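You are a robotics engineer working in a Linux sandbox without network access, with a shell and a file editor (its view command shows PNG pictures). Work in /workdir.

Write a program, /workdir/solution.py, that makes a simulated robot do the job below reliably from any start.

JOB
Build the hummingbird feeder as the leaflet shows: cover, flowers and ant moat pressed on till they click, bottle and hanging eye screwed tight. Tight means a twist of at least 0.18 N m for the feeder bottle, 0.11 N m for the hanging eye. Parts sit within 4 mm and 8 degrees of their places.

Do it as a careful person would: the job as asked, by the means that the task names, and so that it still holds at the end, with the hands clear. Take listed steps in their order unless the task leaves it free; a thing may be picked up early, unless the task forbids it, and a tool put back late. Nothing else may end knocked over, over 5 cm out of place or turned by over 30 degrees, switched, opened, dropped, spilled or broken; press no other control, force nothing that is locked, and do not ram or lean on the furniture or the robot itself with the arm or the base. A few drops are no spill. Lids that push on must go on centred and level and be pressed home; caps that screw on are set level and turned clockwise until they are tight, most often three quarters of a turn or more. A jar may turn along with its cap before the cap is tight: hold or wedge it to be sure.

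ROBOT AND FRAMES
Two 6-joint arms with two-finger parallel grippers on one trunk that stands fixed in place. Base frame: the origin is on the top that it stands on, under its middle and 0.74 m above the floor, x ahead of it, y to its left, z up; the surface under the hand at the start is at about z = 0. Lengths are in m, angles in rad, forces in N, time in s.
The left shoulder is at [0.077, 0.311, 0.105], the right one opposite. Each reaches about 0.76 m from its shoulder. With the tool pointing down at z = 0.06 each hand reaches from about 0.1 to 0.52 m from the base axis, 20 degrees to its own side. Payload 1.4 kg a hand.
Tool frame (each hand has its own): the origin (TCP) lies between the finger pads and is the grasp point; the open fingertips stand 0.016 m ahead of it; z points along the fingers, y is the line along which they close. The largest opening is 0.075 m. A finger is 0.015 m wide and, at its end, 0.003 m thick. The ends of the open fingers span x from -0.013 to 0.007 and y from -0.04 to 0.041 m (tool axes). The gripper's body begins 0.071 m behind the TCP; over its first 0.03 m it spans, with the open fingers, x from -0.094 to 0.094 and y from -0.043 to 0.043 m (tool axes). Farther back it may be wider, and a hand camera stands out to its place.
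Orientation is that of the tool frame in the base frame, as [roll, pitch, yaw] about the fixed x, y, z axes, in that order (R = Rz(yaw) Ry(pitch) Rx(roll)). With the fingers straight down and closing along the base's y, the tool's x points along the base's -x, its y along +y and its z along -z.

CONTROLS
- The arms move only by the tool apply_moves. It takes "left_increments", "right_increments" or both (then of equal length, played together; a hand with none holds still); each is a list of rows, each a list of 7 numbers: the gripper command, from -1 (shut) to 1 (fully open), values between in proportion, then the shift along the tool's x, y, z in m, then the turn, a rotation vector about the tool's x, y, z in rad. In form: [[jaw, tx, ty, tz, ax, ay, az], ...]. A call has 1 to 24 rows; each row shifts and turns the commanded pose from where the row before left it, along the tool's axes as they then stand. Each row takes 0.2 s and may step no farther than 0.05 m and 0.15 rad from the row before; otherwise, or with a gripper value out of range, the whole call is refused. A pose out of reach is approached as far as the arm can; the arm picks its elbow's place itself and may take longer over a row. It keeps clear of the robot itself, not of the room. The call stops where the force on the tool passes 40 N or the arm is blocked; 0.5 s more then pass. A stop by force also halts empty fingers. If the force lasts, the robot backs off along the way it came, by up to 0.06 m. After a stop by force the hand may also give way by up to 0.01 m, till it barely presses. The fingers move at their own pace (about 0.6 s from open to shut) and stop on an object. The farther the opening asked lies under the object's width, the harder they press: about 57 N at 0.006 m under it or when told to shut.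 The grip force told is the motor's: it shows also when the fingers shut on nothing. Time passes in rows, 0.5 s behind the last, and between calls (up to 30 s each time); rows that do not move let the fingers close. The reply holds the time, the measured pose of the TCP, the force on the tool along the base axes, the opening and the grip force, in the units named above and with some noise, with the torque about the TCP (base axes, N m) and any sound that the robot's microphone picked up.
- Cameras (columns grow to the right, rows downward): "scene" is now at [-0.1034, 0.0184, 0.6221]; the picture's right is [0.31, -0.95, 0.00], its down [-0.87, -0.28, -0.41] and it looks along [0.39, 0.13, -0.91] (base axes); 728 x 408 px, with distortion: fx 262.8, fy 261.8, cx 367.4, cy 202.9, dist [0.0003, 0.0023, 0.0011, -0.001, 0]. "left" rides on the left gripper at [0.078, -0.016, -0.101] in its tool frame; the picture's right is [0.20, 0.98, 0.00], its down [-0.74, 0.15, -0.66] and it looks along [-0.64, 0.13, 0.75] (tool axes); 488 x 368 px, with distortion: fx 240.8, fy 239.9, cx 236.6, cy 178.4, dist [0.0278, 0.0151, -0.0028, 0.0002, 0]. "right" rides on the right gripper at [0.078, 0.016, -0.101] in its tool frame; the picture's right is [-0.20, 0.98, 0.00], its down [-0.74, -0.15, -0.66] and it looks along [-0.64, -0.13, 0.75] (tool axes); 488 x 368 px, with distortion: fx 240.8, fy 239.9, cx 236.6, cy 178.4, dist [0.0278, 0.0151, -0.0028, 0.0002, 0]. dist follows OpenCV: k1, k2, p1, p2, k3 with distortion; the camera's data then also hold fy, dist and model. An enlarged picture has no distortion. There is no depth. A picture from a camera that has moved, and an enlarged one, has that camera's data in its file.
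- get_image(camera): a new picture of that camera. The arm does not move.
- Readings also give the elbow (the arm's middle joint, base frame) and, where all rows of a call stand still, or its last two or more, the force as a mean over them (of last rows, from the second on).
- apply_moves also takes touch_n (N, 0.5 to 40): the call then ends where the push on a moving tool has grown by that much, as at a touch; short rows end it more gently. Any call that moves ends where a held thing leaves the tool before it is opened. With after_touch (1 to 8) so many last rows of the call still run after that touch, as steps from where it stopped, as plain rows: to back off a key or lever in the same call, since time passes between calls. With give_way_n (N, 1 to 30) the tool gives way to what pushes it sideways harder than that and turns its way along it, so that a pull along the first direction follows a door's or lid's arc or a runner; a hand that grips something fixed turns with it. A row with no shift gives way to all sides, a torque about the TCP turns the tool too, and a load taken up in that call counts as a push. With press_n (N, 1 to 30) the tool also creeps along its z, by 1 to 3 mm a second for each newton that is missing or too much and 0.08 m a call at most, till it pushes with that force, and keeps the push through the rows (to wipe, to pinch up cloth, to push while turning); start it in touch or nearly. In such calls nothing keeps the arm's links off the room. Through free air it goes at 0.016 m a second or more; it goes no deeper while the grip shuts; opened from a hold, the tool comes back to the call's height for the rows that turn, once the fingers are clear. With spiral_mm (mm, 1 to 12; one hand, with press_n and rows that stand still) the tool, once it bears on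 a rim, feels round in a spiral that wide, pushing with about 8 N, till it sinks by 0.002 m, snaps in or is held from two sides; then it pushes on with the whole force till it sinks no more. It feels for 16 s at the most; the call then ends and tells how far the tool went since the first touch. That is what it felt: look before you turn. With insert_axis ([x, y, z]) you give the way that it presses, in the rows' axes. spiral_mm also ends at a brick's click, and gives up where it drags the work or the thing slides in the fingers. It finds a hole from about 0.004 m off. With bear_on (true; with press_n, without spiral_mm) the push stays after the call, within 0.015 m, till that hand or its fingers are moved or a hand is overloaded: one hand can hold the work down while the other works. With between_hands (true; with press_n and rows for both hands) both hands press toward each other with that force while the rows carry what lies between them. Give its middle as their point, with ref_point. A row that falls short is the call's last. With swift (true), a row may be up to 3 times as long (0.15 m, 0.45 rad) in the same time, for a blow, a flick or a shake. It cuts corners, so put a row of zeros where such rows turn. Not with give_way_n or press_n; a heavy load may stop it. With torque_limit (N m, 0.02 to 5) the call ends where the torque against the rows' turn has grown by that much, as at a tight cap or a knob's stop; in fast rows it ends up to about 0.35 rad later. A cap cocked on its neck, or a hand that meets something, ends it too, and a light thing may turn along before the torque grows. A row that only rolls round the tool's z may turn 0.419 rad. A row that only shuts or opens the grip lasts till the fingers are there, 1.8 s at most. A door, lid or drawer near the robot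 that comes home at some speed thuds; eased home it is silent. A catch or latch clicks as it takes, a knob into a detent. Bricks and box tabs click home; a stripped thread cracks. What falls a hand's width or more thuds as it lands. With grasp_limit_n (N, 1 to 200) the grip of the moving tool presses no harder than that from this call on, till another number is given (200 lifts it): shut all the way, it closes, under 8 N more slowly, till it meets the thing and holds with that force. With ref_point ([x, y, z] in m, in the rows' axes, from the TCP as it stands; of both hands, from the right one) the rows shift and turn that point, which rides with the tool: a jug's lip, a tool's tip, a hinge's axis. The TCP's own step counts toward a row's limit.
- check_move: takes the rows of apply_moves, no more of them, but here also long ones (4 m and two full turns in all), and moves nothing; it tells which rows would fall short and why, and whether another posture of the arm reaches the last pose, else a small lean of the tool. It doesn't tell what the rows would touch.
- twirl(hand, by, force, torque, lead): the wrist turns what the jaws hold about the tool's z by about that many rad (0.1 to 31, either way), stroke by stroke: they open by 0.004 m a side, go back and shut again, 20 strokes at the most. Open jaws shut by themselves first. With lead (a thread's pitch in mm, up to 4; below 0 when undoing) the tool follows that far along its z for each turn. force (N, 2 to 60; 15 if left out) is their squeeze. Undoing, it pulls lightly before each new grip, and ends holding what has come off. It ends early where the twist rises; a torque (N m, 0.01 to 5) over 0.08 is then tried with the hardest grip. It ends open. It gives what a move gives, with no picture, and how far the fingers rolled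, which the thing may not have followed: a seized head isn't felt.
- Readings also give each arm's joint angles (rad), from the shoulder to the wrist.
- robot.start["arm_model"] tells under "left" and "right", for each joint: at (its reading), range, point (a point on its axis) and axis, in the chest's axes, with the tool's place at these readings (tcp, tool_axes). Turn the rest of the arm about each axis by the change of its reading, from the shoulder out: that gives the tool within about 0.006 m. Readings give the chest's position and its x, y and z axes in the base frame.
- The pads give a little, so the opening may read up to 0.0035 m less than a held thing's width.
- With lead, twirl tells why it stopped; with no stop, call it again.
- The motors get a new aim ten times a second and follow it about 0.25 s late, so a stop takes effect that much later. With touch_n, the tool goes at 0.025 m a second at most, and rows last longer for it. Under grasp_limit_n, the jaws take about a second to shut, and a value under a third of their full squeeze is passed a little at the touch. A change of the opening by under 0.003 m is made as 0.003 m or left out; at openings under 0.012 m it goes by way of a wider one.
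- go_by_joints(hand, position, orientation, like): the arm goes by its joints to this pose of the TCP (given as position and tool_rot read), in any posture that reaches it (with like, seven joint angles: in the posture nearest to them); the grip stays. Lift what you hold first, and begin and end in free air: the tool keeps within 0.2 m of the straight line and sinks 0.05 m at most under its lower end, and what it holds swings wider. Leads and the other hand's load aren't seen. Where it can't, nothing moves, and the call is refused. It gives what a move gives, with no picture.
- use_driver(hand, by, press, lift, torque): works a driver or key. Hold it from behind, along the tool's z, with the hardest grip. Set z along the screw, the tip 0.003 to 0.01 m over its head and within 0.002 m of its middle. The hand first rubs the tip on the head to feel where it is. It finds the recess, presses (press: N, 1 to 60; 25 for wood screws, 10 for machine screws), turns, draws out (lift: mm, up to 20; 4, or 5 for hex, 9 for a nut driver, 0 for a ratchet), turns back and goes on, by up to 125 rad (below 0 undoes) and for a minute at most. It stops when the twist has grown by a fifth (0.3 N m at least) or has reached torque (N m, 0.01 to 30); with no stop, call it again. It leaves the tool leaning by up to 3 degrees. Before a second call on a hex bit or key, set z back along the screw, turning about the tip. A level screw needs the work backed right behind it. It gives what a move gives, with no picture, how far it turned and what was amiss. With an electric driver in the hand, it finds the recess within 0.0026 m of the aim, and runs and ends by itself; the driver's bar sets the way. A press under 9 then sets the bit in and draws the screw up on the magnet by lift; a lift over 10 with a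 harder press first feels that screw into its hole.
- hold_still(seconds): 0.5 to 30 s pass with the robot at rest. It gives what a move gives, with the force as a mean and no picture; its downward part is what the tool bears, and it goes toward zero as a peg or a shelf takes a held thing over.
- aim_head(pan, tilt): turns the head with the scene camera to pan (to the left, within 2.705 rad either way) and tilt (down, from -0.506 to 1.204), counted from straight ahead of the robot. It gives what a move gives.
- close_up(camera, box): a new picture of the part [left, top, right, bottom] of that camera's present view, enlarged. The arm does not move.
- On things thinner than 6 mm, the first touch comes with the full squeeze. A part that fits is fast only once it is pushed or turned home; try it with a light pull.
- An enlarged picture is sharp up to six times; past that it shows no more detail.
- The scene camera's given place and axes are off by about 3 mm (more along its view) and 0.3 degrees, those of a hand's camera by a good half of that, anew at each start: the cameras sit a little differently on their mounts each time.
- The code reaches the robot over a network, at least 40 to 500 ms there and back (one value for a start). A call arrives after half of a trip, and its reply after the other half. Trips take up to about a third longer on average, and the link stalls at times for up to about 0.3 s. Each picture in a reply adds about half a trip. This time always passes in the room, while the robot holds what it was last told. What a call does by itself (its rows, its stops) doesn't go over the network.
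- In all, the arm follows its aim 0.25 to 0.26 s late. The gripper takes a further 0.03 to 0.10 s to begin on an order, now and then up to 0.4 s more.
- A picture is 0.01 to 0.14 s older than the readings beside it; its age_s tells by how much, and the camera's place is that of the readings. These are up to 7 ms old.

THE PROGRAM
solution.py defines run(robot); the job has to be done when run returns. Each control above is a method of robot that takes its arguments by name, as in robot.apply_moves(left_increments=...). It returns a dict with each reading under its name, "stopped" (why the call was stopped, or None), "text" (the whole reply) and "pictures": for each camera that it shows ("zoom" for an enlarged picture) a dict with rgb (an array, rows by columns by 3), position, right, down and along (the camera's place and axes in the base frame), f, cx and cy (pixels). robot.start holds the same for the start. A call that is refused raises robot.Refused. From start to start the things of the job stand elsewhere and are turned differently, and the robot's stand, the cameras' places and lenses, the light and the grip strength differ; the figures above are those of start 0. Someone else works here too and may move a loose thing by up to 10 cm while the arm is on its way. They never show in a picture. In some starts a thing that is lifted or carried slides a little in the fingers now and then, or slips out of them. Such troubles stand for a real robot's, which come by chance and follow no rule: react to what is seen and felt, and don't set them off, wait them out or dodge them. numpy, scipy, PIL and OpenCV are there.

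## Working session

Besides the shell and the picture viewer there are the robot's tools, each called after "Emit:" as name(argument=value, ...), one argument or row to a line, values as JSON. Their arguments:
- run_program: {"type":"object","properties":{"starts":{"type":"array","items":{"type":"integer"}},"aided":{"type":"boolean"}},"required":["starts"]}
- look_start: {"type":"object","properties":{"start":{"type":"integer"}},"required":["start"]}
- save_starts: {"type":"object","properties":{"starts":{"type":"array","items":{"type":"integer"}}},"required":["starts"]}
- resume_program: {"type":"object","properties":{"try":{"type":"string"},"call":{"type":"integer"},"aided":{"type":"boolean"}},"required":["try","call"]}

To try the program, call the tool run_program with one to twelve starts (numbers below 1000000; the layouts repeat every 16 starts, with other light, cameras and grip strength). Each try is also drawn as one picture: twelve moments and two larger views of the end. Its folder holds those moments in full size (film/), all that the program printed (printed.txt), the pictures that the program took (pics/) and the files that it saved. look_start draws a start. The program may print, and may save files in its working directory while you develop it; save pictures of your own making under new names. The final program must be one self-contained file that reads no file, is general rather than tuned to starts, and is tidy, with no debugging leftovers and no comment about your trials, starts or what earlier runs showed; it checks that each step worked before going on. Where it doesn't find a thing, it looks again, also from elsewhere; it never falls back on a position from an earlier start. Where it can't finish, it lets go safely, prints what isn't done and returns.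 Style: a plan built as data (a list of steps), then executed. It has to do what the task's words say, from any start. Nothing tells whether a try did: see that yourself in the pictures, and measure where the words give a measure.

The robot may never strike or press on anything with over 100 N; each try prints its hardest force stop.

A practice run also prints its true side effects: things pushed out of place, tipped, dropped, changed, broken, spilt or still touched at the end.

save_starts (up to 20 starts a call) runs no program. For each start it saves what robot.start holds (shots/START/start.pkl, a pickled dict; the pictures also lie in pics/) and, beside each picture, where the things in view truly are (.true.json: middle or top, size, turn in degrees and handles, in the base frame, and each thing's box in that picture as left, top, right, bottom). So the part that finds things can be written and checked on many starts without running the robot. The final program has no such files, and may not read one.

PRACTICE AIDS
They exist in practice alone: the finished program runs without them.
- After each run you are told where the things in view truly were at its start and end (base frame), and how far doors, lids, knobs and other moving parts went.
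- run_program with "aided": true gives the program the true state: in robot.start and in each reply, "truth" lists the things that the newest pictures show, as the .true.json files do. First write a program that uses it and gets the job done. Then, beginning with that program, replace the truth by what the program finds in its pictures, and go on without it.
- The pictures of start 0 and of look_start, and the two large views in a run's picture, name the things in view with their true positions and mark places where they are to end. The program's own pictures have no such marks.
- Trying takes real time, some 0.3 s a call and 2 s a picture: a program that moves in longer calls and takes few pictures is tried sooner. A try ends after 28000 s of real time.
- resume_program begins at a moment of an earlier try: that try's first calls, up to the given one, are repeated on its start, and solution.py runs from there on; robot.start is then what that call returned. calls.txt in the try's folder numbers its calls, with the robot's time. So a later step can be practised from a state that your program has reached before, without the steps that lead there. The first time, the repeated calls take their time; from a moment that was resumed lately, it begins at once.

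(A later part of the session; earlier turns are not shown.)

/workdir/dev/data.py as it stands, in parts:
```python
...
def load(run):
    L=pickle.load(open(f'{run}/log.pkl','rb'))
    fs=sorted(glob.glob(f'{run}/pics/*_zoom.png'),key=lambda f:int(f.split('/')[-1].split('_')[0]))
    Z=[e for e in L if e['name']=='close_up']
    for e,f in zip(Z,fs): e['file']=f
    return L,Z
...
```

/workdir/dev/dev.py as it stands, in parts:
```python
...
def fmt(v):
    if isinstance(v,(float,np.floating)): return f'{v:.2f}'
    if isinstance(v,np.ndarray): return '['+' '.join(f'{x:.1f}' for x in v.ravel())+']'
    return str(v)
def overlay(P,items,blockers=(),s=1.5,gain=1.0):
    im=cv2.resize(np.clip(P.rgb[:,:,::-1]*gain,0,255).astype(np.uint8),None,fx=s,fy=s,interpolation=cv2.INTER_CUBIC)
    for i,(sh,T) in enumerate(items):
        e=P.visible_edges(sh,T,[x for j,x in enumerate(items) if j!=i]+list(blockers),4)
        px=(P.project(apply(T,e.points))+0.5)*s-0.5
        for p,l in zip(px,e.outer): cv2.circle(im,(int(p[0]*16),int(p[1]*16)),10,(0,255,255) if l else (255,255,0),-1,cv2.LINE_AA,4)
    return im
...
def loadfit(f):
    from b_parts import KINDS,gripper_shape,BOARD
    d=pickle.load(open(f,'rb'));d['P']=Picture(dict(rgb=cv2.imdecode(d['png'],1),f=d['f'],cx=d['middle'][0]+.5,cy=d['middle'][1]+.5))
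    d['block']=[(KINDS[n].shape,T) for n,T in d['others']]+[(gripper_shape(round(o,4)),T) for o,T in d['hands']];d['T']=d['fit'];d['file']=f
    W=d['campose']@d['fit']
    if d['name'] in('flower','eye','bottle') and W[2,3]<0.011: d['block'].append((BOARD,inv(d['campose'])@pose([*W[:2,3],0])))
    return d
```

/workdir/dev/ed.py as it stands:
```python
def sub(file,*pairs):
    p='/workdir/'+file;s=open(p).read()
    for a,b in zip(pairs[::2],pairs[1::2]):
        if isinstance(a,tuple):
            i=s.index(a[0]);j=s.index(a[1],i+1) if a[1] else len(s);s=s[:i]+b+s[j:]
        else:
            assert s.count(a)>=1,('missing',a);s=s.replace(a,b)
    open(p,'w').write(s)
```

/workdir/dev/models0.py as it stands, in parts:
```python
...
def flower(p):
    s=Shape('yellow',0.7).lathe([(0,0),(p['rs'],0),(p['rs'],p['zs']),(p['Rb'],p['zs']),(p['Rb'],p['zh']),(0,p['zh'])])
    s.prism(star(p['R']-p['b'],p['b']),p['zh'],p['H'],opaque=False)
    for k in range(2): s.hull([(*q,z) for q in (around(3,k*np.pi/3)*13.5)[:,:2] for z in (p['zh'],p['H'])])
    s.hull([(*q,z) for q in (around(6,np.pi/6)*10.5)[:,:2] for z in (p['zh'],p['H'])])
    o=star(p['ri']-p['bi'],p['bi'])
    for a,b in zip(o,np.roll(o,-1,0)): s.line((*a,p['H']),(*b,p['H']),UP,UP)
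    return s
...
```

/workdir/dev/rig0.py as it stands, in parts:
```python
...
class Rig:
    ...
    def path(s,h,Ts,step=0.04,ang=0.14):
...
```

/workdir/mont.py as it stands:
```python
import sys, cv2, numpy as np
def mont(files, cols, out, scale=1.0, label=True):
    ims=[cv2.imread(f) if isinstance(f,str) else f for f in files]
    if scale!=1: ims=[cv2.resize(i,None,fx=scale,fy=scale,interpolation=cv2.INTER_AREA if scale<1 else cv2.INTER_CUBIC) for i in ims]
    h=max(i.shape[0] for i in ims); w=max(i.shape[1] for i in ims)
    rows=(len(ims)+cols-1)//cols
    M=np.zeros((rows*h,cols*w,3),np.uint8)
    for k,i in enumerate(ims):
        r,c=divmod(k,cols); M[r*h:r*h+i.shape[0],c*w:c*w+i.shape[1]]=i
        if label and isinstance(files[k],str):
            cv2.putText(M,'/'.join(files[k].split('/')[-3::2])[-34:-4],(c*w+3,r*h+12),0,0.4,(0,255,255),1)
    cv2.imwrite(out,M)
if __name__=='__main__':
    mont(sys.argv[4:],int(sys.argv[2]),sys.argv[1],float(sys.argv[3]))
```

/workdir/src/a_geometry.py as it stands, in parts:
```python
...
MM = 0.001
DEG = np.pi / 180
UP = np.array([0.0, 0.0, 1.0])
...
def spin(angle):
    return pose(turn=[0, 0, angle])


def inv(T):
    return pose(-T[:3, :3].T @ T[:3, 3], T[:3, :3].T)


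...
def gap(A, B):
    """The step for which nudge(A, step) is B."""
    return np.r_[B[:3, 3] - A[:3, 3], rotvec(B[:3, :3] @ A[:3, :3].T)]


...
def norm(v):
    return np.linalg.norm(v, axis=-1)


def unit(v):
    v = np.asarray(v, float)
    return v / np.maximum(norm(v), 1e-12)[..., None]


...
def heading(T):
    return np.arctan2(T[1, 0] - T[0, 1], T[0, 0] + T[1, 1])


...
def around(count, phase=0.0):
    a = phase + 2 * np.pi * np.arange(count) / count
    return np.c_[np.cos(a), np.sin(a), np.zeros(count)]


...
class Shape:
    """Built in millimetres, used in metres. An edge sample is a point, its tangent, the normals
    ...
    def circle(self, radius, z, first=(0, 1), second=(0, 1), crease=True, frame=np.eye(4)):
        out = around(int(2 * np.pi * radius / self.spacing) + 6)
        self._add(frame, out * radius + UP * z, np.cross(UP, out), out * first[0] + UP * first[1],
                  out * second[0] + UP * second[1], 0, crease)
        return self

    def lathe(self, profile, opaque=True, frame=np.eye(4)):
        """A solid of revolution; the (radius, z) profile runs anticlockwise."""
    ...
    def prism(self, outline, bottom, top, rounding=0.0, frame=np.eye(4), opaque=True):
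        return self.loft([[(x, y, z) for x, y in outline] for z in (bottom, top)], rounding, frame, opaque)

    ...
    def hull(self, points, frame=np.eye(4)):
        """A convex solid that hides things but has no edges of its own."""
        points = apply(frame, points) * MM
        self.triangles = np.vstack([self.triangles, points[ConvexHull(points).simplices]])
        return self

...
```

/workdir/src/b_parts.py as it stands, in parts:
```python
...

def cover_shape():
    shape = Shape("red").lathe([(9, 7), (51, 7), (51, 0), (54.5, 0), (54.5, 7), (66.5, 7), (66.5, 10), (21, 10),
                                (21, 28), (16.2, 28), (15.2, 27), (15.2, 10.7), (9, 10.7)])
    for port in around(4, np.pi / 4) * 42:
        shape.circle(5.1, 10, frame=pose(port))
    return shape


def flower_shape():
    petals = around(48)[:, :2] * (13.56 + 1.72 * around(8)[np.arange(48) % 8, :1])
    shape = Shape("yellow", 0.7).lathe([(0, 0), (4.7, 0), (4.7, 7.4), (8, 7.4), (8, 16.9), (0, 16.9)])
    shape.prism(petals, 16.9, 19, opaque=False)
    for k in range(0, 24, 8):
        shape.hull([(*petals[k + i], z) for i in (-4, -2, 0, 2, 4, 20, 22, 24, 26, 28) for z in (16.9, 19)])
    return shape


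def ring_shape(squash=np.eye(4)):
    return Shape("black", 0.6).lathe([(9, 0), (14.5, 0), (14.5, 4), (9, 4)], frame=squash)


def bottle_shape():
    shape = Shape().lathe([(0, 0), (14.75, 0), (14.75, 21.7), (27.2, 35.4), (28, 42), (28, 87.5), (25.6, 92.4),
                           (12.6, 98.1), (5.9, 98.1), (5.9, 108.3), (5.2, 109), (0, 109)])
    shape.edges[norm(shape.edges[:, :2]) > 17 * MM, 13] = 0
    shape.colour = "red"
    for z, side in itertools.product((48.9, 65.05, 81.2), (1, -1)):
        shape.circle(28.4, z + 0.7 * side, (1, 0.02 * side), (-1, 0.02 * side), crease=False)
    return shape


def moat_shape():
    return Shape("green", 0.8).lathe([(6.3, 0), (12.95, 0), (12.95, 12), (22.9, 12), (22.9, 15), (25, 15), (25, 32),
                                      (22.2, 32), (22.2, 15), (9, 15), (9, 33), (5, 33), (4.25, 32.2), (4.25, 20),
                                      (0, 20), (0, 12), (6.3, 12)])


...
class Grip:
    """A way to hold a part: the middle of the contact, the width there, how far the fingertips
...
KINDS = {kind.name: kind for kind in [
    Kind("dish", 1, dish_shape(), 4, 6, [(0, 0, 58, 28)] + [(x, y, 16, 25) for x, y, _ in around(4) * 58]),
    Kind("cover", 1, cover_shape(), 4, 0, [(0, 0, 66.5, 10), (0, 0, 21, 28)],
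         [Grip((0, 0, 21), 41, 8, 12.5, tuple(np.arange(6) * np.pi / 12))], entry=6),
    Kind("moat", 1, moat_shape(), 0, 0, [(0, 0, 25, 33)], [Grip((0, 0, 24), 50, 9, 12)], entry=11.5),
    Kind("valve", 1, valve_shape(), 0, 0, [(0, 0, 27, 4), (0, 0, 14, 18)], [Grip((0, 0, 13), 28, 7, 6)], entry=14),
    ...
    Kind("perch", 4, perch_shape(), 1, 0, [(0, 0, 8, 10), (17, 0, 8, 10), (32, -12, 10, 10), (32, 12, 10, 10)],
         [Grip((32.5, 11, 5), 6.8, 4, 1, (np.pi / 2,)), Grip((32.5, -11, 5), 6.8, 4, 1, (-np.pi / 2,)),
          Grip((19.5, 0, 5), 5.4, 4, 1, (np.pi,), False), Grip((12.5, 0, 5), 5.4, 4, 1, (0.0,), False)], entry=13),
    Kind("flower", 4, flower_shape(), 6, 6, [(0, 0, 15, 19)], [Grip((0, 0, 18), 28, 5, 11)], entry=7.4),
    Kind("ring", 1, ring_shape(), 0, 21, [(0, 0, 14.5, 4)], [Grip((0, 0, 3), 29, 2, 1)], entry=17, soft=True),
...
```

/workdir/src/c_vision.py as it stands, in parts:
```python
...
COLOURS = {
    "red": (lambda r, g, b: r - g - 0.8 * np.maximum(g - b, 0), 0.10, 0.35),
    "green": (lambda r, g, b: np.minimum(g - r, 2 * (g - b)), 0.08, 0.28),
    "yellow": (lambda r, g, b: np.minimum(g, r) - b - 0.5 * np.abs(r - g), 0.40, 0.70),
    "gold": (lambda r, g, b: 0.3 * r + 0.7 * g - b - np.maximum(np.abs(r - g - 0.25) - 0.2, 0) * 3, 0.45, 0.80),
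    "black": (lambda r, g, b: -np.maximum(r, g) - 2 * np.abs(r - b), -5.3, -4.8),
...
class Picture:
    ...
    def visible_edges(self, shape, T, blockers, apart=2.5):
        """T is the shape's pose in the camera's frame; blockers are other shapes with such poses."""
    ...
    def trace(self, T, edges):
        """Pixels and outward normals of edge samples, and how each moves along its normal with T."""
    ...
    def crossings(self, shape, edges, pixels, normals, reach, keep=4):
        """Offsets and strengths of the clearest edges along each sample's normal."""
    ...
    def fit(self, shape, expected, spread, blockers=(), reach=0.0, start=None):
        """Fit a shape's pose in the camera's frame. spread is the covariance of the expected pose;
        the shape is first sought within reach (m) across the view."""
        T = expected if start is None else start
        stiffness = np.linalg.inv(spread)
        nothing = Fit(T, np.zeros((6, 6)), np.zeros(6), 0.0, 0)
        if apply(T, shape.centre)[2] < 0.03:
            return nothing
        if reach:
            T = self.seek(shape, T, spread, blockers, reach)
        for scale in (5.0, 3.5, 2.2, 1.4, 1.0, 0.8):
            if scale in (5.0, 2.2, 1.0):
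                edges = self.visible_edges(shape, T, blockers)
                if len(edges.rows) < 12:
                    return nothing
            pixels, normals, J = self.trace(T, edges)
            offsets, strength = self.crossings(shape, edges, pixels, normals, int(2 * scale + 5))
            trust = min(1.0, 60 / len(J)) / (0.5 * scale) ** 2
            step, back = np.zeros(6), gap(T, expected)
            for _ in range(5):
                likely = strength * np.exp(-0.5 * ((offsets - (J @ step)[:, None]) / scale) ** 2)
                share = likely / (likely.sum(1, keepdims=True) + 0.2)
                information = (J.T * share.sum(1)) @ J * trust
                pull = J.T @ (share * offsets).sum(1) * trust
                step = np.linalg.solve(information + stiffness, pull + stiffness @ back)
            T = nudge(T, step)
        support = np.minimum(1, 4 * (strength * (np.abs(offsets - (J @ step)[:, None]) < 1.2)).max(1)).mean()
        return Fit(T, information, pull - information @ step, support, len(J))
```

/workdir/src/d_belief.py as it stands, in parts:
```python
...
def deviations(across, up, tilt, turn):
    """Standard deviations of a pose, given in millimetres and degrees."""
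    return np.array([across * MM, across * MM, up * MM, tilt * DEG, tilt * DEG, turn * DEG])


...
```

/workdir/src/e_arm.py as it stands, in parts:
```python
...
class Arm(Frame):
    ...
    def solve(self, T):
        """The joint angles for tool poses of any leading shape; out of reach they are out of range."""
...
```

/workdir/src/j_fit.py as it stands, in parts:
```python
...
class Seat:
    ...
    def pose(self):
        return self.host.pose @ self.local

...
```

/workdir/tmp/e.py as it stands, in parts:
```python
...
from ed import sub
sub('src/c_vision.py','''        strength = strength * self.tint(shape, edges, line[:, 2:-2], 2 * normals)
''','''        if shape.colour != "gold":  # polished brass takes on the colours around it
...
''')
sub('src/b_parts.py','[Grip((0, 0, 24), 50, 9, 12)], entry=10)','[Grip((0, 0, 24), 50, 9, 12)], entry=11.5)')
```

View /workdir/tmp/a.png

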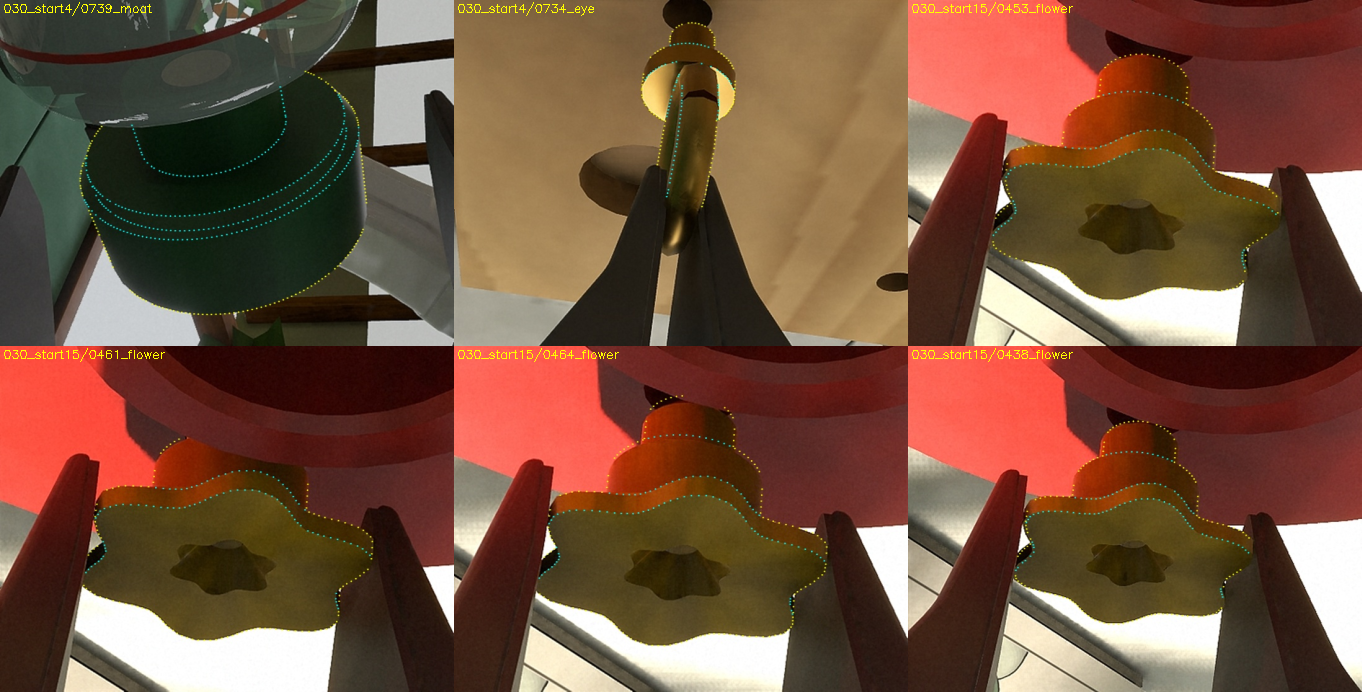

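```bash
cd /workdir && cat > dev/shapefit.py <<'EOF'
"""Gauss-Newton on shape parameters over many saved fits (pose marginalised in each)."""
import sys,glob;sys.path.insert(0,'/workdir/dev')
from dev import *
from d_belief import *
def shapefit(make,p,files,fixed=(),its=4,loose=deviations(2,4,2,2),eps=0.02):
    D=[loadfit(f) for f in files];p=np.array(p,float);S=np.diag(loose**2)
    for it in range(its):
        sh=make(p);alt=[make(p+np.eye(len(p))[i]*eps) for i in range(len(p))]
        for i,a in enumerate(alt):
            if len(a.edges)!=len(sh.edges):
                a=make(p-np.eye(len(p))[i]*eps);assert len(a.edges)==len(sh.edges),i;a.edges=2*sh.edges-a.edges;alt[i]=a
        A=np.eye(len(p))*1.0;b=np.zeros(len(p));sup=[];rms=[]
        for i in fixed:A[i,i]=1e9
        for d in D:
            P=d['P'];f=P.fit(sh,d['fit'],S,d['block'],start=d['T']);d['T']=T=f.pose;d['sup']=f.support
            if f.count<30:continue
            e=P.visible_edges(sh,T,d['block']);px,n,J=P.trace(T,e);o,s=P.crossings(sh,e,px,n,6)
            l=s*np.exp(-.5*(o/1.3)**2);w=l/(l.sum(1,keepdims=True)+.2);W=w.sum(1);r=(w*o).sum(1)
            K=np.array([(((a.edges[e.rows,:3]-sh.edges[e.rows,:3]+e.out*(a.edges[e.rows,12:13]-sh.edges[e.rows,12:13]))@T[:3,:3].T)*J[:,:3]).sum(1)/eps for a in alt]).T
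            JJ=np.linalg.inv((J.T*W)@J+np.linalg.inv(S));KJ=(K.T*W)@J
            A+=(K.T*W)@K-KJ@JJ@KJ.T;b+=K.T@r-KJ@JJ@(J.T@r);sup.append(f.support);rms.append(np.sqrt((w*o*o).sum()/W.sum()))
        print(it,'sup %.3f min %.2f rms %.3f'%(np.mean(sup),np.min(sup),np.mean(rms)),np.round(p,2),flush=True)
        p=p+1.3*np.linalg.solve(A,b)
    return p,D
def pickfiles(pattern,n,seed=0,scene=False):
    fs=sorted(glob.glob(pattern));np.random.default_rng(seed).shuffle(fs);out=[]
    for f in fs:
        d=pickle.load(open(f,'rb'))
        if (d['cam']=='scene')==scene and d['support']>0.5:out.append(f)
        if len(out)==n:break
    return out
EOF
cat > tmp/b.py <<'EOF'
import sys;sys.path.insert(0,'/workdir/dev')
from shapefit import *
import c_vision
c_vision.COLOURS['yellow']=(lambda r, g, b: np.minimum(g,r) - b - 0.2 * np.abs(r - g), 0.48, 0.78)
def make(p):
    R,A,A2,rs,rc,zc,zl,zt=p
    petals = around(48)[:, :2] * (R + A * around(8)[np.arange(48) % 8, :1]+A2*around(4)[np.arange(48)%4,:1])
    shape = Shape("yellow", 0.7).lathe([(0, 0), (rs, 0), (rs, zc), (rc, zc), (rc, zl), (0, zl)])
    shape.prism(petals, zl, zt, opaque=False)
    for k in range(0, 24, 8):
        shape.hull([(*petals[k + i], z) for i in (-4, -2, 0, 2, 4, 20, 22, 24, 26, 28) for z in (zl, zt)])
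    return shape
fs=['/workdir/runs/030_start15/fits/0464_flower.pkl','/workdir/runs/030_start15/fits/0461_flower.pkl']+pickfiles('/workdir/runs/030_start*/fits/*flower.pkl',50)
p,D=shapefit(make,[13.56,1.72,0,4.7,8,7.4,16.9,19],fs,fixed=[4],its=5)
for i in range(4):
    d=D[i];print(d['file'][-30:],fmt(gap(d['fit'],d['T'])[:3]/MM),d['support'],d['sup']);cv2.imwrite(f'tmp/o{i}.png',overlay(d['P'],[(make(p),d['T'])],d['block']))
EOF
time python3 tmp/b.py; python3 mont.py tmp/a.png 2 0.8 tmp/o[0-3].png
```

```text
0 sup 0.803 min 0.53 rms 0.475 [13.56  1.72  0.    4.7   8.    7.4  16.9  19.  ]
1 sup 0.837 min 0.63 rms 0.301 [13.64  1.77 -0.    4.79  8.    7.07 16.24 18.32]
2 sup 0.842 min 0.64 rms 0.284 [13.64  1.76 -0.    4.94  8.    6.88 16.02 18.09]
3 sup 0.841 min 0.64 rms 0.285 [13.63  1.76 -0.    4.97  8.    6.84 15.96 18.03]
4 sup 0.841 min 0.64 rms 0.285 [13.63  1.76 -0.    4.95  8.    6.86 15.99 18.05]
0_start15/fits/0464_flower.pkl [-0.1 0.8 0.2] 0.54507005 0.68823224
0_start15/fits/0461_flower.pkl [-0.1 0.8 -0.5] 0.6864704 0.7489295
0_start15/fits/0747_flower.pkl [-0.1 0.9 -2.9] 0.5603763 0.65927905
30_start1/fits/0459_flower.pkl [0.0 0.5 -1.2] 0.80363363 0.83879673
real	0m16.290s
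user	0m15.498s
sys	0m0.563s
```

View /workdir/tmp/a.png

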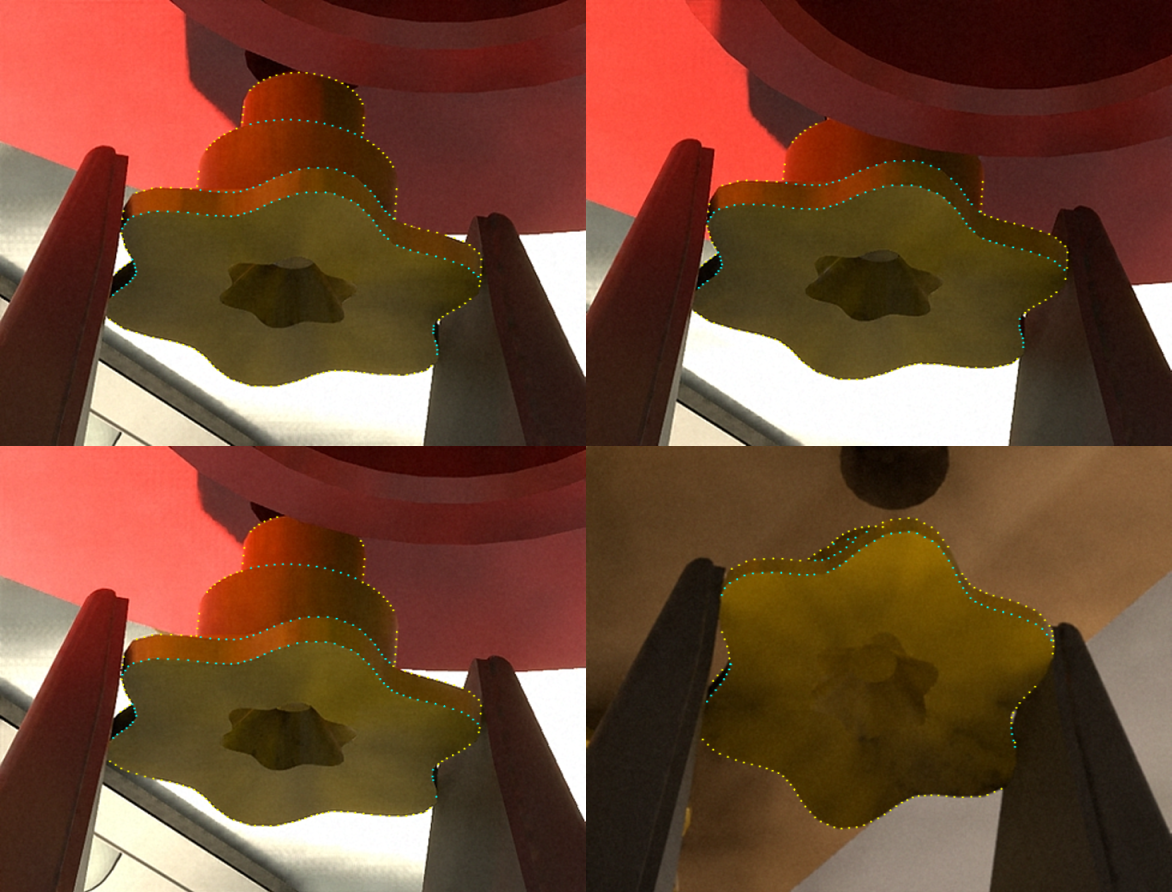

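```bash
cd /workdir && cat > tmp/c.py <<'EOF'
import sys;sys.path.insert(0,'/workdir/dev')
from shapefit import *
def valve(p):
    a,b,c,d,e,f,g=p
    return Shape(None, 0.8).lathe([(a, 0), (b, 0), (b, c), (d, c), (d, e), (f, e), (a, g)])
def perch(p):
    a,b,c,d,e,f,g,h,i,j,k,l=p
    shape = Shape("green", 0.7).box((a, b), (-c, c), (0, d), e)
    return shape.box((0, 31.5), (-f, f), (0, g), h).box((-i, i), (-j, j), (0, k), l)
def cover(p):
    r0,r1,z1,R,z2,rn,zn,ri,rj,zj,rp,rq,zb,rb=p
    shape = Shape("red").lathe([(rb, z1), (r0, z1), (r0, 0), (r1, 0), (r1, z1), (R, z1), (R, z2), (rn, z2),(rn, zn), (ri, zn), (rj, zj), (rj, zb), (rb, zb)])
    for port in around(4, np.pi / 4) * rq: shape.circle(rp, z2, frame=pose(port))
    return shape
def ring(p):
    a,b,c=p
    return Shape("black", 0.6).lathe([(a, 0), (b, 0), (b, c), (a, c)])
def moat(p):
    a,b,c,d,e,f,g,h,i,j,k=p
    return Shape("green", 0.8).lathe([(6.3, 0), (a, 0), (a, b), (c, b), (c, d), (e, d), (e, f),(g, f), (g, k), (h, k), (h, i), (j, i), (4.25, i-.8), (4.25, 20),(0, 20), (0, 12), (6.3, 12)])
def bottle(p):
    a,b,c,d,e,f,g,h,i,j,k,l,m,n,o,q=p
    shape = Shape().lathe([(0, 0), (a, 0), (a, b), (c, d), (e, 42), (e, 87.5), (f, 92.4),(g, h), (i, h), (i, j-.7), (k, j), (0, j)])
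    shape.edges[norm(shape.edges[:, :2]) > 17 * MM, 13] = 0
    shape.colour = "red"
    for z, side in itertools.product((l,m,n), (1, -1)):
        shape.circle(o, z + q * side, (1, 0.02 * side), (-1, 0.02 * side), crease=False)
    return shape
def eye(p):
    a,b,c,d,e,f,g,h=p
    shape = Shape("gold", 0.7).lathe([(0, 0), (a, 0), (b, 0.9), (b, c), (d, c), (d, e), (0, e)])
    loop = around(12)[:, [0, 2, 1]] * f + UP * g
    for a, b in zip(loop, np.roll(loop, -1, 0)):
        shape.rod(a, b, h, np.array([0.0, 1.0, 0.0]))
    return shape
J={'valve':([9.35,27,3.9,14,18,10.1,17.2],[1]),'perch':([29.1,35.9,22,9.8,1.7,2.7,9.7,.1,2.9,6.95,9.8,.6],[2]),
'cover':([51,54.5,7,66.5,10,21,28,16.2,15.2,27,5.1,42,10.7,9],[0,3,4]),'ring':([9,14.5,4],[1]),'moat':([12.95,12,22.9,15,25,32,22.2,9,33,5,15],[4]),
'bottle':([14.75,21.7,27.2,35.4,28,25.6,12.6,98.1,5.9,109,5.2,48.9,65.05,81.2,28.4,.7],[4]),'eye':([3.1,4,10,8,14.05,13.2,28.1,2.8],[3])}
for n in sys.argv[1:]:
    print(n);fs=pickfiles(f'/workdir/runs/030_start*/fits/*{n}.pkl',90)
    if n=='ring':fs=[f for f in fs if not loadfit(f)['held']]
    if n in('cover','moat'):fs=[f for f in glob.glob(f'/workdir/runs/030_start*/fits/*{n}.pkl') if pickle.load(open(f,'rb'))['held']][:20]+fs
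    shapefit(globals()[n],J[n][0],fs[:50],fixed=J[n][1],its=4)
EOF
(python3 tmp/c.py valve perch cover ring > tmp/o1.txt 2>&1 &  python3 tmp/c.py moat bottle eye > tmp/o2.txt 2>&1; wait); cat tmp/o1.txt tmp/o2.txt | tr -s ' ' | tr '\n' ' ' | sed 's/\] /]\n/g' | grep -v -E '^[12] sup'; python3 -c "
import json
d=json.load(open('/workdir/shots/0/pics/000_scene.true.json'))
for t in [v for v in d.values() if isinstance(v,list)][0]: print(t['name'],t['size'],t['foot_top_z'],end='; ')"
```

```text
valve 0 sup 0.890 min 0.79 rms 0.588 [ 9.35 27. 3.9 14. 18. 10.1 17.2 ]
3 sup 0.894 min 0.80 rms 0.578 [ 9.37 27. 3.81 14. 17.82 10.08 16.87]
perch 0 sup 0.798 min 0.60 rms 0.447 [29.1 35.9 22. 9.8 1.7 2.7 9.7 0.1 2.9 6.95 9.8 0.6 ]
3 sup 0.753 min 0.56 rms 0.539 [29.14 36.08 22. 9.99 2.03 2.73 10.02 0.42 2.9 6.87 10.03 0.69]
cover 0 sup 0.846 min 0.74 rms 0.562 [51. 54.5 7. 66.5 10. 21. 28. 16.2 15.2 27. 5.1 42. 10.7 9. ]
3 sup 0.889 min 0.80 rms 0.447 [51. 54.5 6.05 66.5 10. 20.98 28.06 16.24 15.21 26.65 5.11 42.03  10.68 8.64]
ring 0 sup 0.759 min 0.65 rms 0.907 [ 9. 14.5 4. ]
3 sup 0.794 min 0.69 rms 0.770 [ 9.1 14.5 3.93]
moat 0 sup 0.769 min 0.50 rms 0.599 [12.95 12. 22.9 15. 25. 32. 22.2 9. 33. 5. 15. ]
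3 sup 0.766 min 0.50 rms 0.598 [12.94 11.98 22.92 15.04 25. 32.04 22.13 9.05 33.07 5. 15.11]
bottle 0 sup 0.846 min 0.75 rms 0.758 [ 14.75 21.7 27.2 35.4 28. 25.6 12.6 98.1 5.9 109.  5.2 48.9 65.05 81.2 28.4 0.7 ]
3 sup 0.895 min 0.80 rms 0.628 [ 14.65 21.7 27.79 36.4 28. 25.64 13.09 98.4 5.74 109.27  4.71 48.73 64.98 81.15 28.17 0.75]
eye 0 sup 0.855 min 0.67 rms 0.786 [ 3.1 4. 10. 8. 14.05 13.2 28.1 2.8 ]
3 sup 0.859 min 0.68 rms 0.788 [ 3.06 3.97 9.95 8. 14. 13.2 28.09 2.82]
float valve [0.054, 0.054, 0.018] [0.0, 0.018]; perch [0.039, 0.044, 0.01] [0.0, 0.01]; perch [0.039, 0.044, 0.01] [0.0, 0.01]; perch [0.039, 0.044, 0.01] [0.0, 0.01]; perch [0.039, 0.044, 0.01] [0.0, 0.01]; sealing ring [0.029, 0.029, 0.004] [0.021, 0.025]; feeder cover [0.133, 0.133, 0.028] [0.0, 0.028]; flower port [0.028, 0.028, 0.019] [0.006, 0.025]; flower port [0.028, 0.028, 0.019] [0.006, 0.025]; flower port [0.028, 0.028, 0.019] [0.006, 0.025]; flower port [0.028, 0.028, 0.019] [0.006, 0.025]; feeder bottle [0.056, 0.056, 0.109] [0.004, 0.113]; ant moat [0.05, 0.05, 0.033] [0.0, 0.033]; hanging eye [0.033, 0.016, 0.045] [0.004, 0.049]; parts board [0.23, 0.15, 0.021] [0.0, 0.021]; feeder dish [0.156, 0.156, 0.028] [0.006, 0.034]; 
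```

```bash
cd /workdir && cat > tmp/e1.py <<'EOF'
import sys;sys.path.insert(0,'/workdir/dev')
from ed import sub
sub('src/b_parts.py',('def cover_shape','def ring_shape'),'''def cover_shape():
    shape = Shape("red").lathe([(8.7, 6), (51, 6), (51, 0), (54.5, 0), (54.5, 6), (66.5, 6), (66.5, 10), (21, 10),
                                (21, 28.05), (16.25, 28.05), (15.2, 26.7), (15.2, 10.7), (8.7, 10.7)])
    for port in around(4, np.pi / 4) * 42:
        shape.circle(5.1, 10, frame=pose(port))
    return shape


def flower_shape():
    petals = around(48)[:, :2] * (13.6 + 1.76 * around(8)[np.arange(48) % 8, :1])
    shape = Shape("yellow", 0.7).lathe([(0, 0), (4.5, 0), (4.95, 0.5), (4.95, 7.35), (8, 7.35), (8, 16.45), (0, 16.45)])
    shape.prism(petals, 16.45, 18.5, opaque=False)
    for k in range(0, 24, 8):
        shape.hull([(*petals[k + i], z) for i in (-4, -2, 0, 2, 4, 20, 22, 24, 26, 28) for z in (16.45, 18.5)])
    return shape


''','Grip((0, 0, 18), 28, 5, 11)','Grip((0, 0, 17.5), 28, 6, 10.5)',
('def bottle_shape','def moat_shape'),'''def bottle_shape():
    shape = Shape().lathe([(0, 0), (14.65, 0), (14.65, 21.7), (27.8, 36.4), (28, 42), (28, 87.5), (25.6, 92.4),
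                           (13.1, 98.4), (5.8, 98.4), (5.8, 108.5), (4.8, 109.2), (0, 109.2)])
    shape.edges[norm(shape.edges[:, :2]) > 17 * MM, 13] = 0
    shape.colour = "red"
    for z, side in itertools.product((48.75, 65, 81.15), (1, -1)):
        shape.circle(28.2, z + 0.75 * side, (1, 0.02 * side), (-1, 0.02 * side), crease=False)
    return shape


''','(32.5, 11, 5)','(32.5, 13, 5)','(32.5, -11, 5)','(32.5, -13, 5)','Grip((19.5, 0, 5)','Grip((18, 0, 5)','Grip((12.5, 0, 5)','Grip((14, 0, 5)')
sub('src/c_vision.py','np.minimum(g, r) - b - 0.5 * np.abs(r - g), 0.40, 0.70','np.minimum(g, r) - b - 0.2 * np.abs(r - g), 0.46, 0.76',
'''        support = np.minimum(1, 4 * (strength * (np.abs(offsets - (J @ step)[:, None]) < 1.2)).max(1)).mean()
''','''        borne_out = np.minimum(1, 4 * (strength * (np.abs(offsets - (J @ step)[:, None]) < 1.2)).max(1))
        support = np.average(borne_out, weights=0.6 + edges.outer)
''')
EOF
python3 tmp/e1.py; cat > tmp/b.py <<'EOF'
import sys;sys.path.insert(0,'/workdir/dev')
from shapefit import *
S=np.diag(deviations(3,6,3,3)**2)
R={}
for run in sorted(glob.glob('/workdir/runs/030_*')):
    L=open(run+'/log.txt').read().split('\n')
    for i,l in enumerate(L):
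        w=l.split()
        if len(w)>3 and w[2]=='offset' and w[-6:] and 'pushed' not in l:
            a,b=L[i-2].split(),L[i-1].split()
            if a[2]!='.look' or b[2]!='.look':continue
            z=float(l.split('[')[1].split(']')[0].split()[2]);n=a[4]
            if n not in('valve','flower','bottle','moat','eye') or z>{'bottle':9,'eye':4}.get(n,2.5) or len(R.get(n,[]))>40:continue
            t,h=[loadfit(f'{run}/fits/{int(x[0]):04d}_{x[4]}.pkl') for x in(a,b)]
            Tt,Th=[d['P'].fit(KINDS[d['name']].shape,d['fit'],S,d['block']).pose for d in(t,h)]
            T=inv(Th)@Tt;c=inv(Th)[:3,3];p=T[:3,3].copy()
            if n=='flower':P=around(4,np.pi/4)*.042;s=P[norm(P-p).argmin()];p-=s;c=c-s
            u=unit(-c*[1,1,0]);R.setdefault(n,[]).append([p@u/MM,p@np.cross(UP,u)/MM,p[2]/MM,T[:3,2]@u/DEG,norm(c[:2])/MM,c[2]/MM])
for n,v in R.items():print(n,len(v),np.round(np.median(v,0),2),np.round(np.std(v,0),2))
EOF
python3 tmp/b.py
```

```text
valve 12 [4.0000e-02 8.0000e-02 4.2400e+00 2.0000e-02 8.9270e+01 1.2148e+02] [0.29 0.19 0.1  0.07 6.2  2.48]
flower 34 [-5.000e-02 -6.000e-02  3.900e+00  2.800e-01  7.799e+01  1.358e+02] [0.35 0.29 0.65 0.77 5.73 4.32]
bottle 20 [ 6.2000e-01  1.0000e-02  1.6820e+01 -4.6000e-01  9.8540e+01  1.7094e+02] [0.08 0.05 2.58 0.07 5.25 4.82]
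moat 1 [  0.42   0.29  99.93   0.21 125.65 169.07] [0. 0. 0. 0. 0. 0.]
eye 30 [ 9.7000e-01 -2.0000e-02  2.5110e+01 -2.1000e-01  1.1583e+02  1.2417e+02] [0.51 0.05 1.37 0.25 1.05 1.76]
```

```bash
cd /workdir && sed -i "s/P=d\['P'\];f=P.fit(sh/P=d['P'];S=d.get('S',S0);f=P.fit(sh/; s/D=\[loadfit(f) for f in files\];p=np.array(p,float);S=np/D=[loadfit(f) if isinstance(f,str) else f for f in files];p=np.array(p,float);S0=np/" dev/shapefit.py && sed -i 's/b+=K.T@r-KJ@JJ@(J.T@r)/b+=K.T@r/; s/JJ=np.linalg.inv((J.T\*W)@J+np.linalg.inv(S))/JJ=np.linalg.inv((J.T*W)@J+np.linalg.inv(S)*.16\/min(1,60\/len(J)))/' dev/shapefit.py && cat > tmp/d.py <<'EOF'
import sys;sys.path.insert(0,'/workdir/dev')
name=sys.argv.pop()
exec(open('/workdir/tmp/c.py').read())
S=np.diag(deviations(3,6,3,3)**2);D=[];np.set_printoptions(suppress=True,linewidth=200)
for run in sorted(glob.glob('/workdir/runs/030_*')):
    L=open(run+'/log.txt').read().split('\n')
    for i,l in enumerate(L):
        w=l.split()
        if len(w)>3 and w[2] in('offset','off'):
            a,b=L[i-2].split(),L[i-1].split()
            if w[2]=='off':a,b=b,a
            if a[2]!='.look' or b[2]!='.look':continue
            z=float(l.split('[')[1].split(']')[0].split()[2]);n=a[4]
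            if n!=name or b[4]==n or z>{'bottle':8,'eye':4}.get(n,2.5):continue
            t,h=[loadfit(f'{run}/fits/{int(x[0]):04d}_{x[4]}.pkl') for x in(a,b)]
            Tt,Th=[d['P'].fit(KINDS[d['name']].shape,d['fit'],S,d['block']).pose for d in(t,h)]
            T=inv(Th)@Tt;t['fit']=t['T']=Th@pose(UP*T[2,3])@spin(heading(T));A=np.kron(np.eye(2),Th[:3,:3]);t['S']=A@np.diag(deviations(.03,3,.03,3)**2)@A.T;D.append(t)
print(len(D))
p,D=shapefit(globals()[name],{'bottle':[14.65,21.7,27.79,36.4,28.,25.64,13.09,98.4,5.74,109.27,4.71,48.73,64.98,81.15,28.17,0.75]}.get(name,J[name][0]),D+pickfiles(f'/workdir/runs/030_start*/fits/*{name}.pkl',25),fixed={'bottle':[12]}.get(name,[]),its=6)
print(np.median([gap(d['fit'],d['P'].fit(globals()[name](p),d['T'],S,d['block']).pose)/([MM]*3+[DEG]*3) for d in D if 'S' in d],0).round(2))
EOF
(python3 tmp/d.py bottle > tmp/o1.txt 2>&1 &  python3 tmp/d.py eye > tmp/o2.txt 2>&1; wait); cat tmp/o1.txt tmp/o2.txt | tr -s ' ' | grep -v -E '^[1234] sup'
```

```text
23
0 sup 0.890 min 0.83 rms 0.670 [ 14.65 21.7 27.79 36.4 28. 25.64 13.09 98.4 5.74 109.27 4.71 48.73 64.98 81.15 28.17 0.75]
5 sup 0.895 min 0.81 rms 0.623 [ 14.17 21.7 27.66 36.7 27.96 25.79 13.26 98.37 5.75 109.23 4.75 48.94 64.98 80.99 28.11 0.74]
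[ 0.01 -0.04 0.04 -0.07 -0.08 0.02]
32
0 sup 0.795 min 0.58 rms 0.877 [ 3.1 4. 10. 8. 14.05 13.2 28.1 2.8 ]
5 sup 0.263 min 0.16 rms 1.293 [ 1.73 3.31 23.66 7.96 27.69 13.06 41.63 2.79]
[ 1.39 -1.47 1.23 -2.52 0.6 1.88]
```

```bash
cd /workdir && sed -i "s/fixed={'bottle':\[12\]}/fixed={'bottle':[12],'eye':[0,1,2]}/" tmp/d.py && sed -i 's/p=p+1.3\*np/p=p+0.7*np/' dev/shapefit.py && cat >> tmp/d.py <<'EOF'
for i,k in enumerate((0,1,-1)):
    d=D[k];cv2.imwrite(f'tmp/o{name}{i}.png',overlay(d['P'],[(globals()[name](p),d['T'])],d['block']))
EOF
(python3 tmp/d.py bottle > tmp/o1.txt 2>&1 &  python3 tmp/d.py eye > tmp/o2.txt 2>&1; wait); cat tmp/o2.txt | tr -s ' ' | grep -v -E '^[1234] sup'; python3 mont.py tmp/a.png 3 0.62 tmp/oeye?.png tmp/obottle?.png
```

```text
32
0 sup 0.795 min 0.58 rms 0.877 [ 3.1 4. 10. 8. 14.05 13.2 28.1 2.8 ]
5 sup 0.849 min 0.66 rms 0.814 [ 3.1 4. 10. 7.97 14.06 13.07 27.96 2.79]
[-0.12 0.5 -0.2 -0.03 0.08 -0.14]
```

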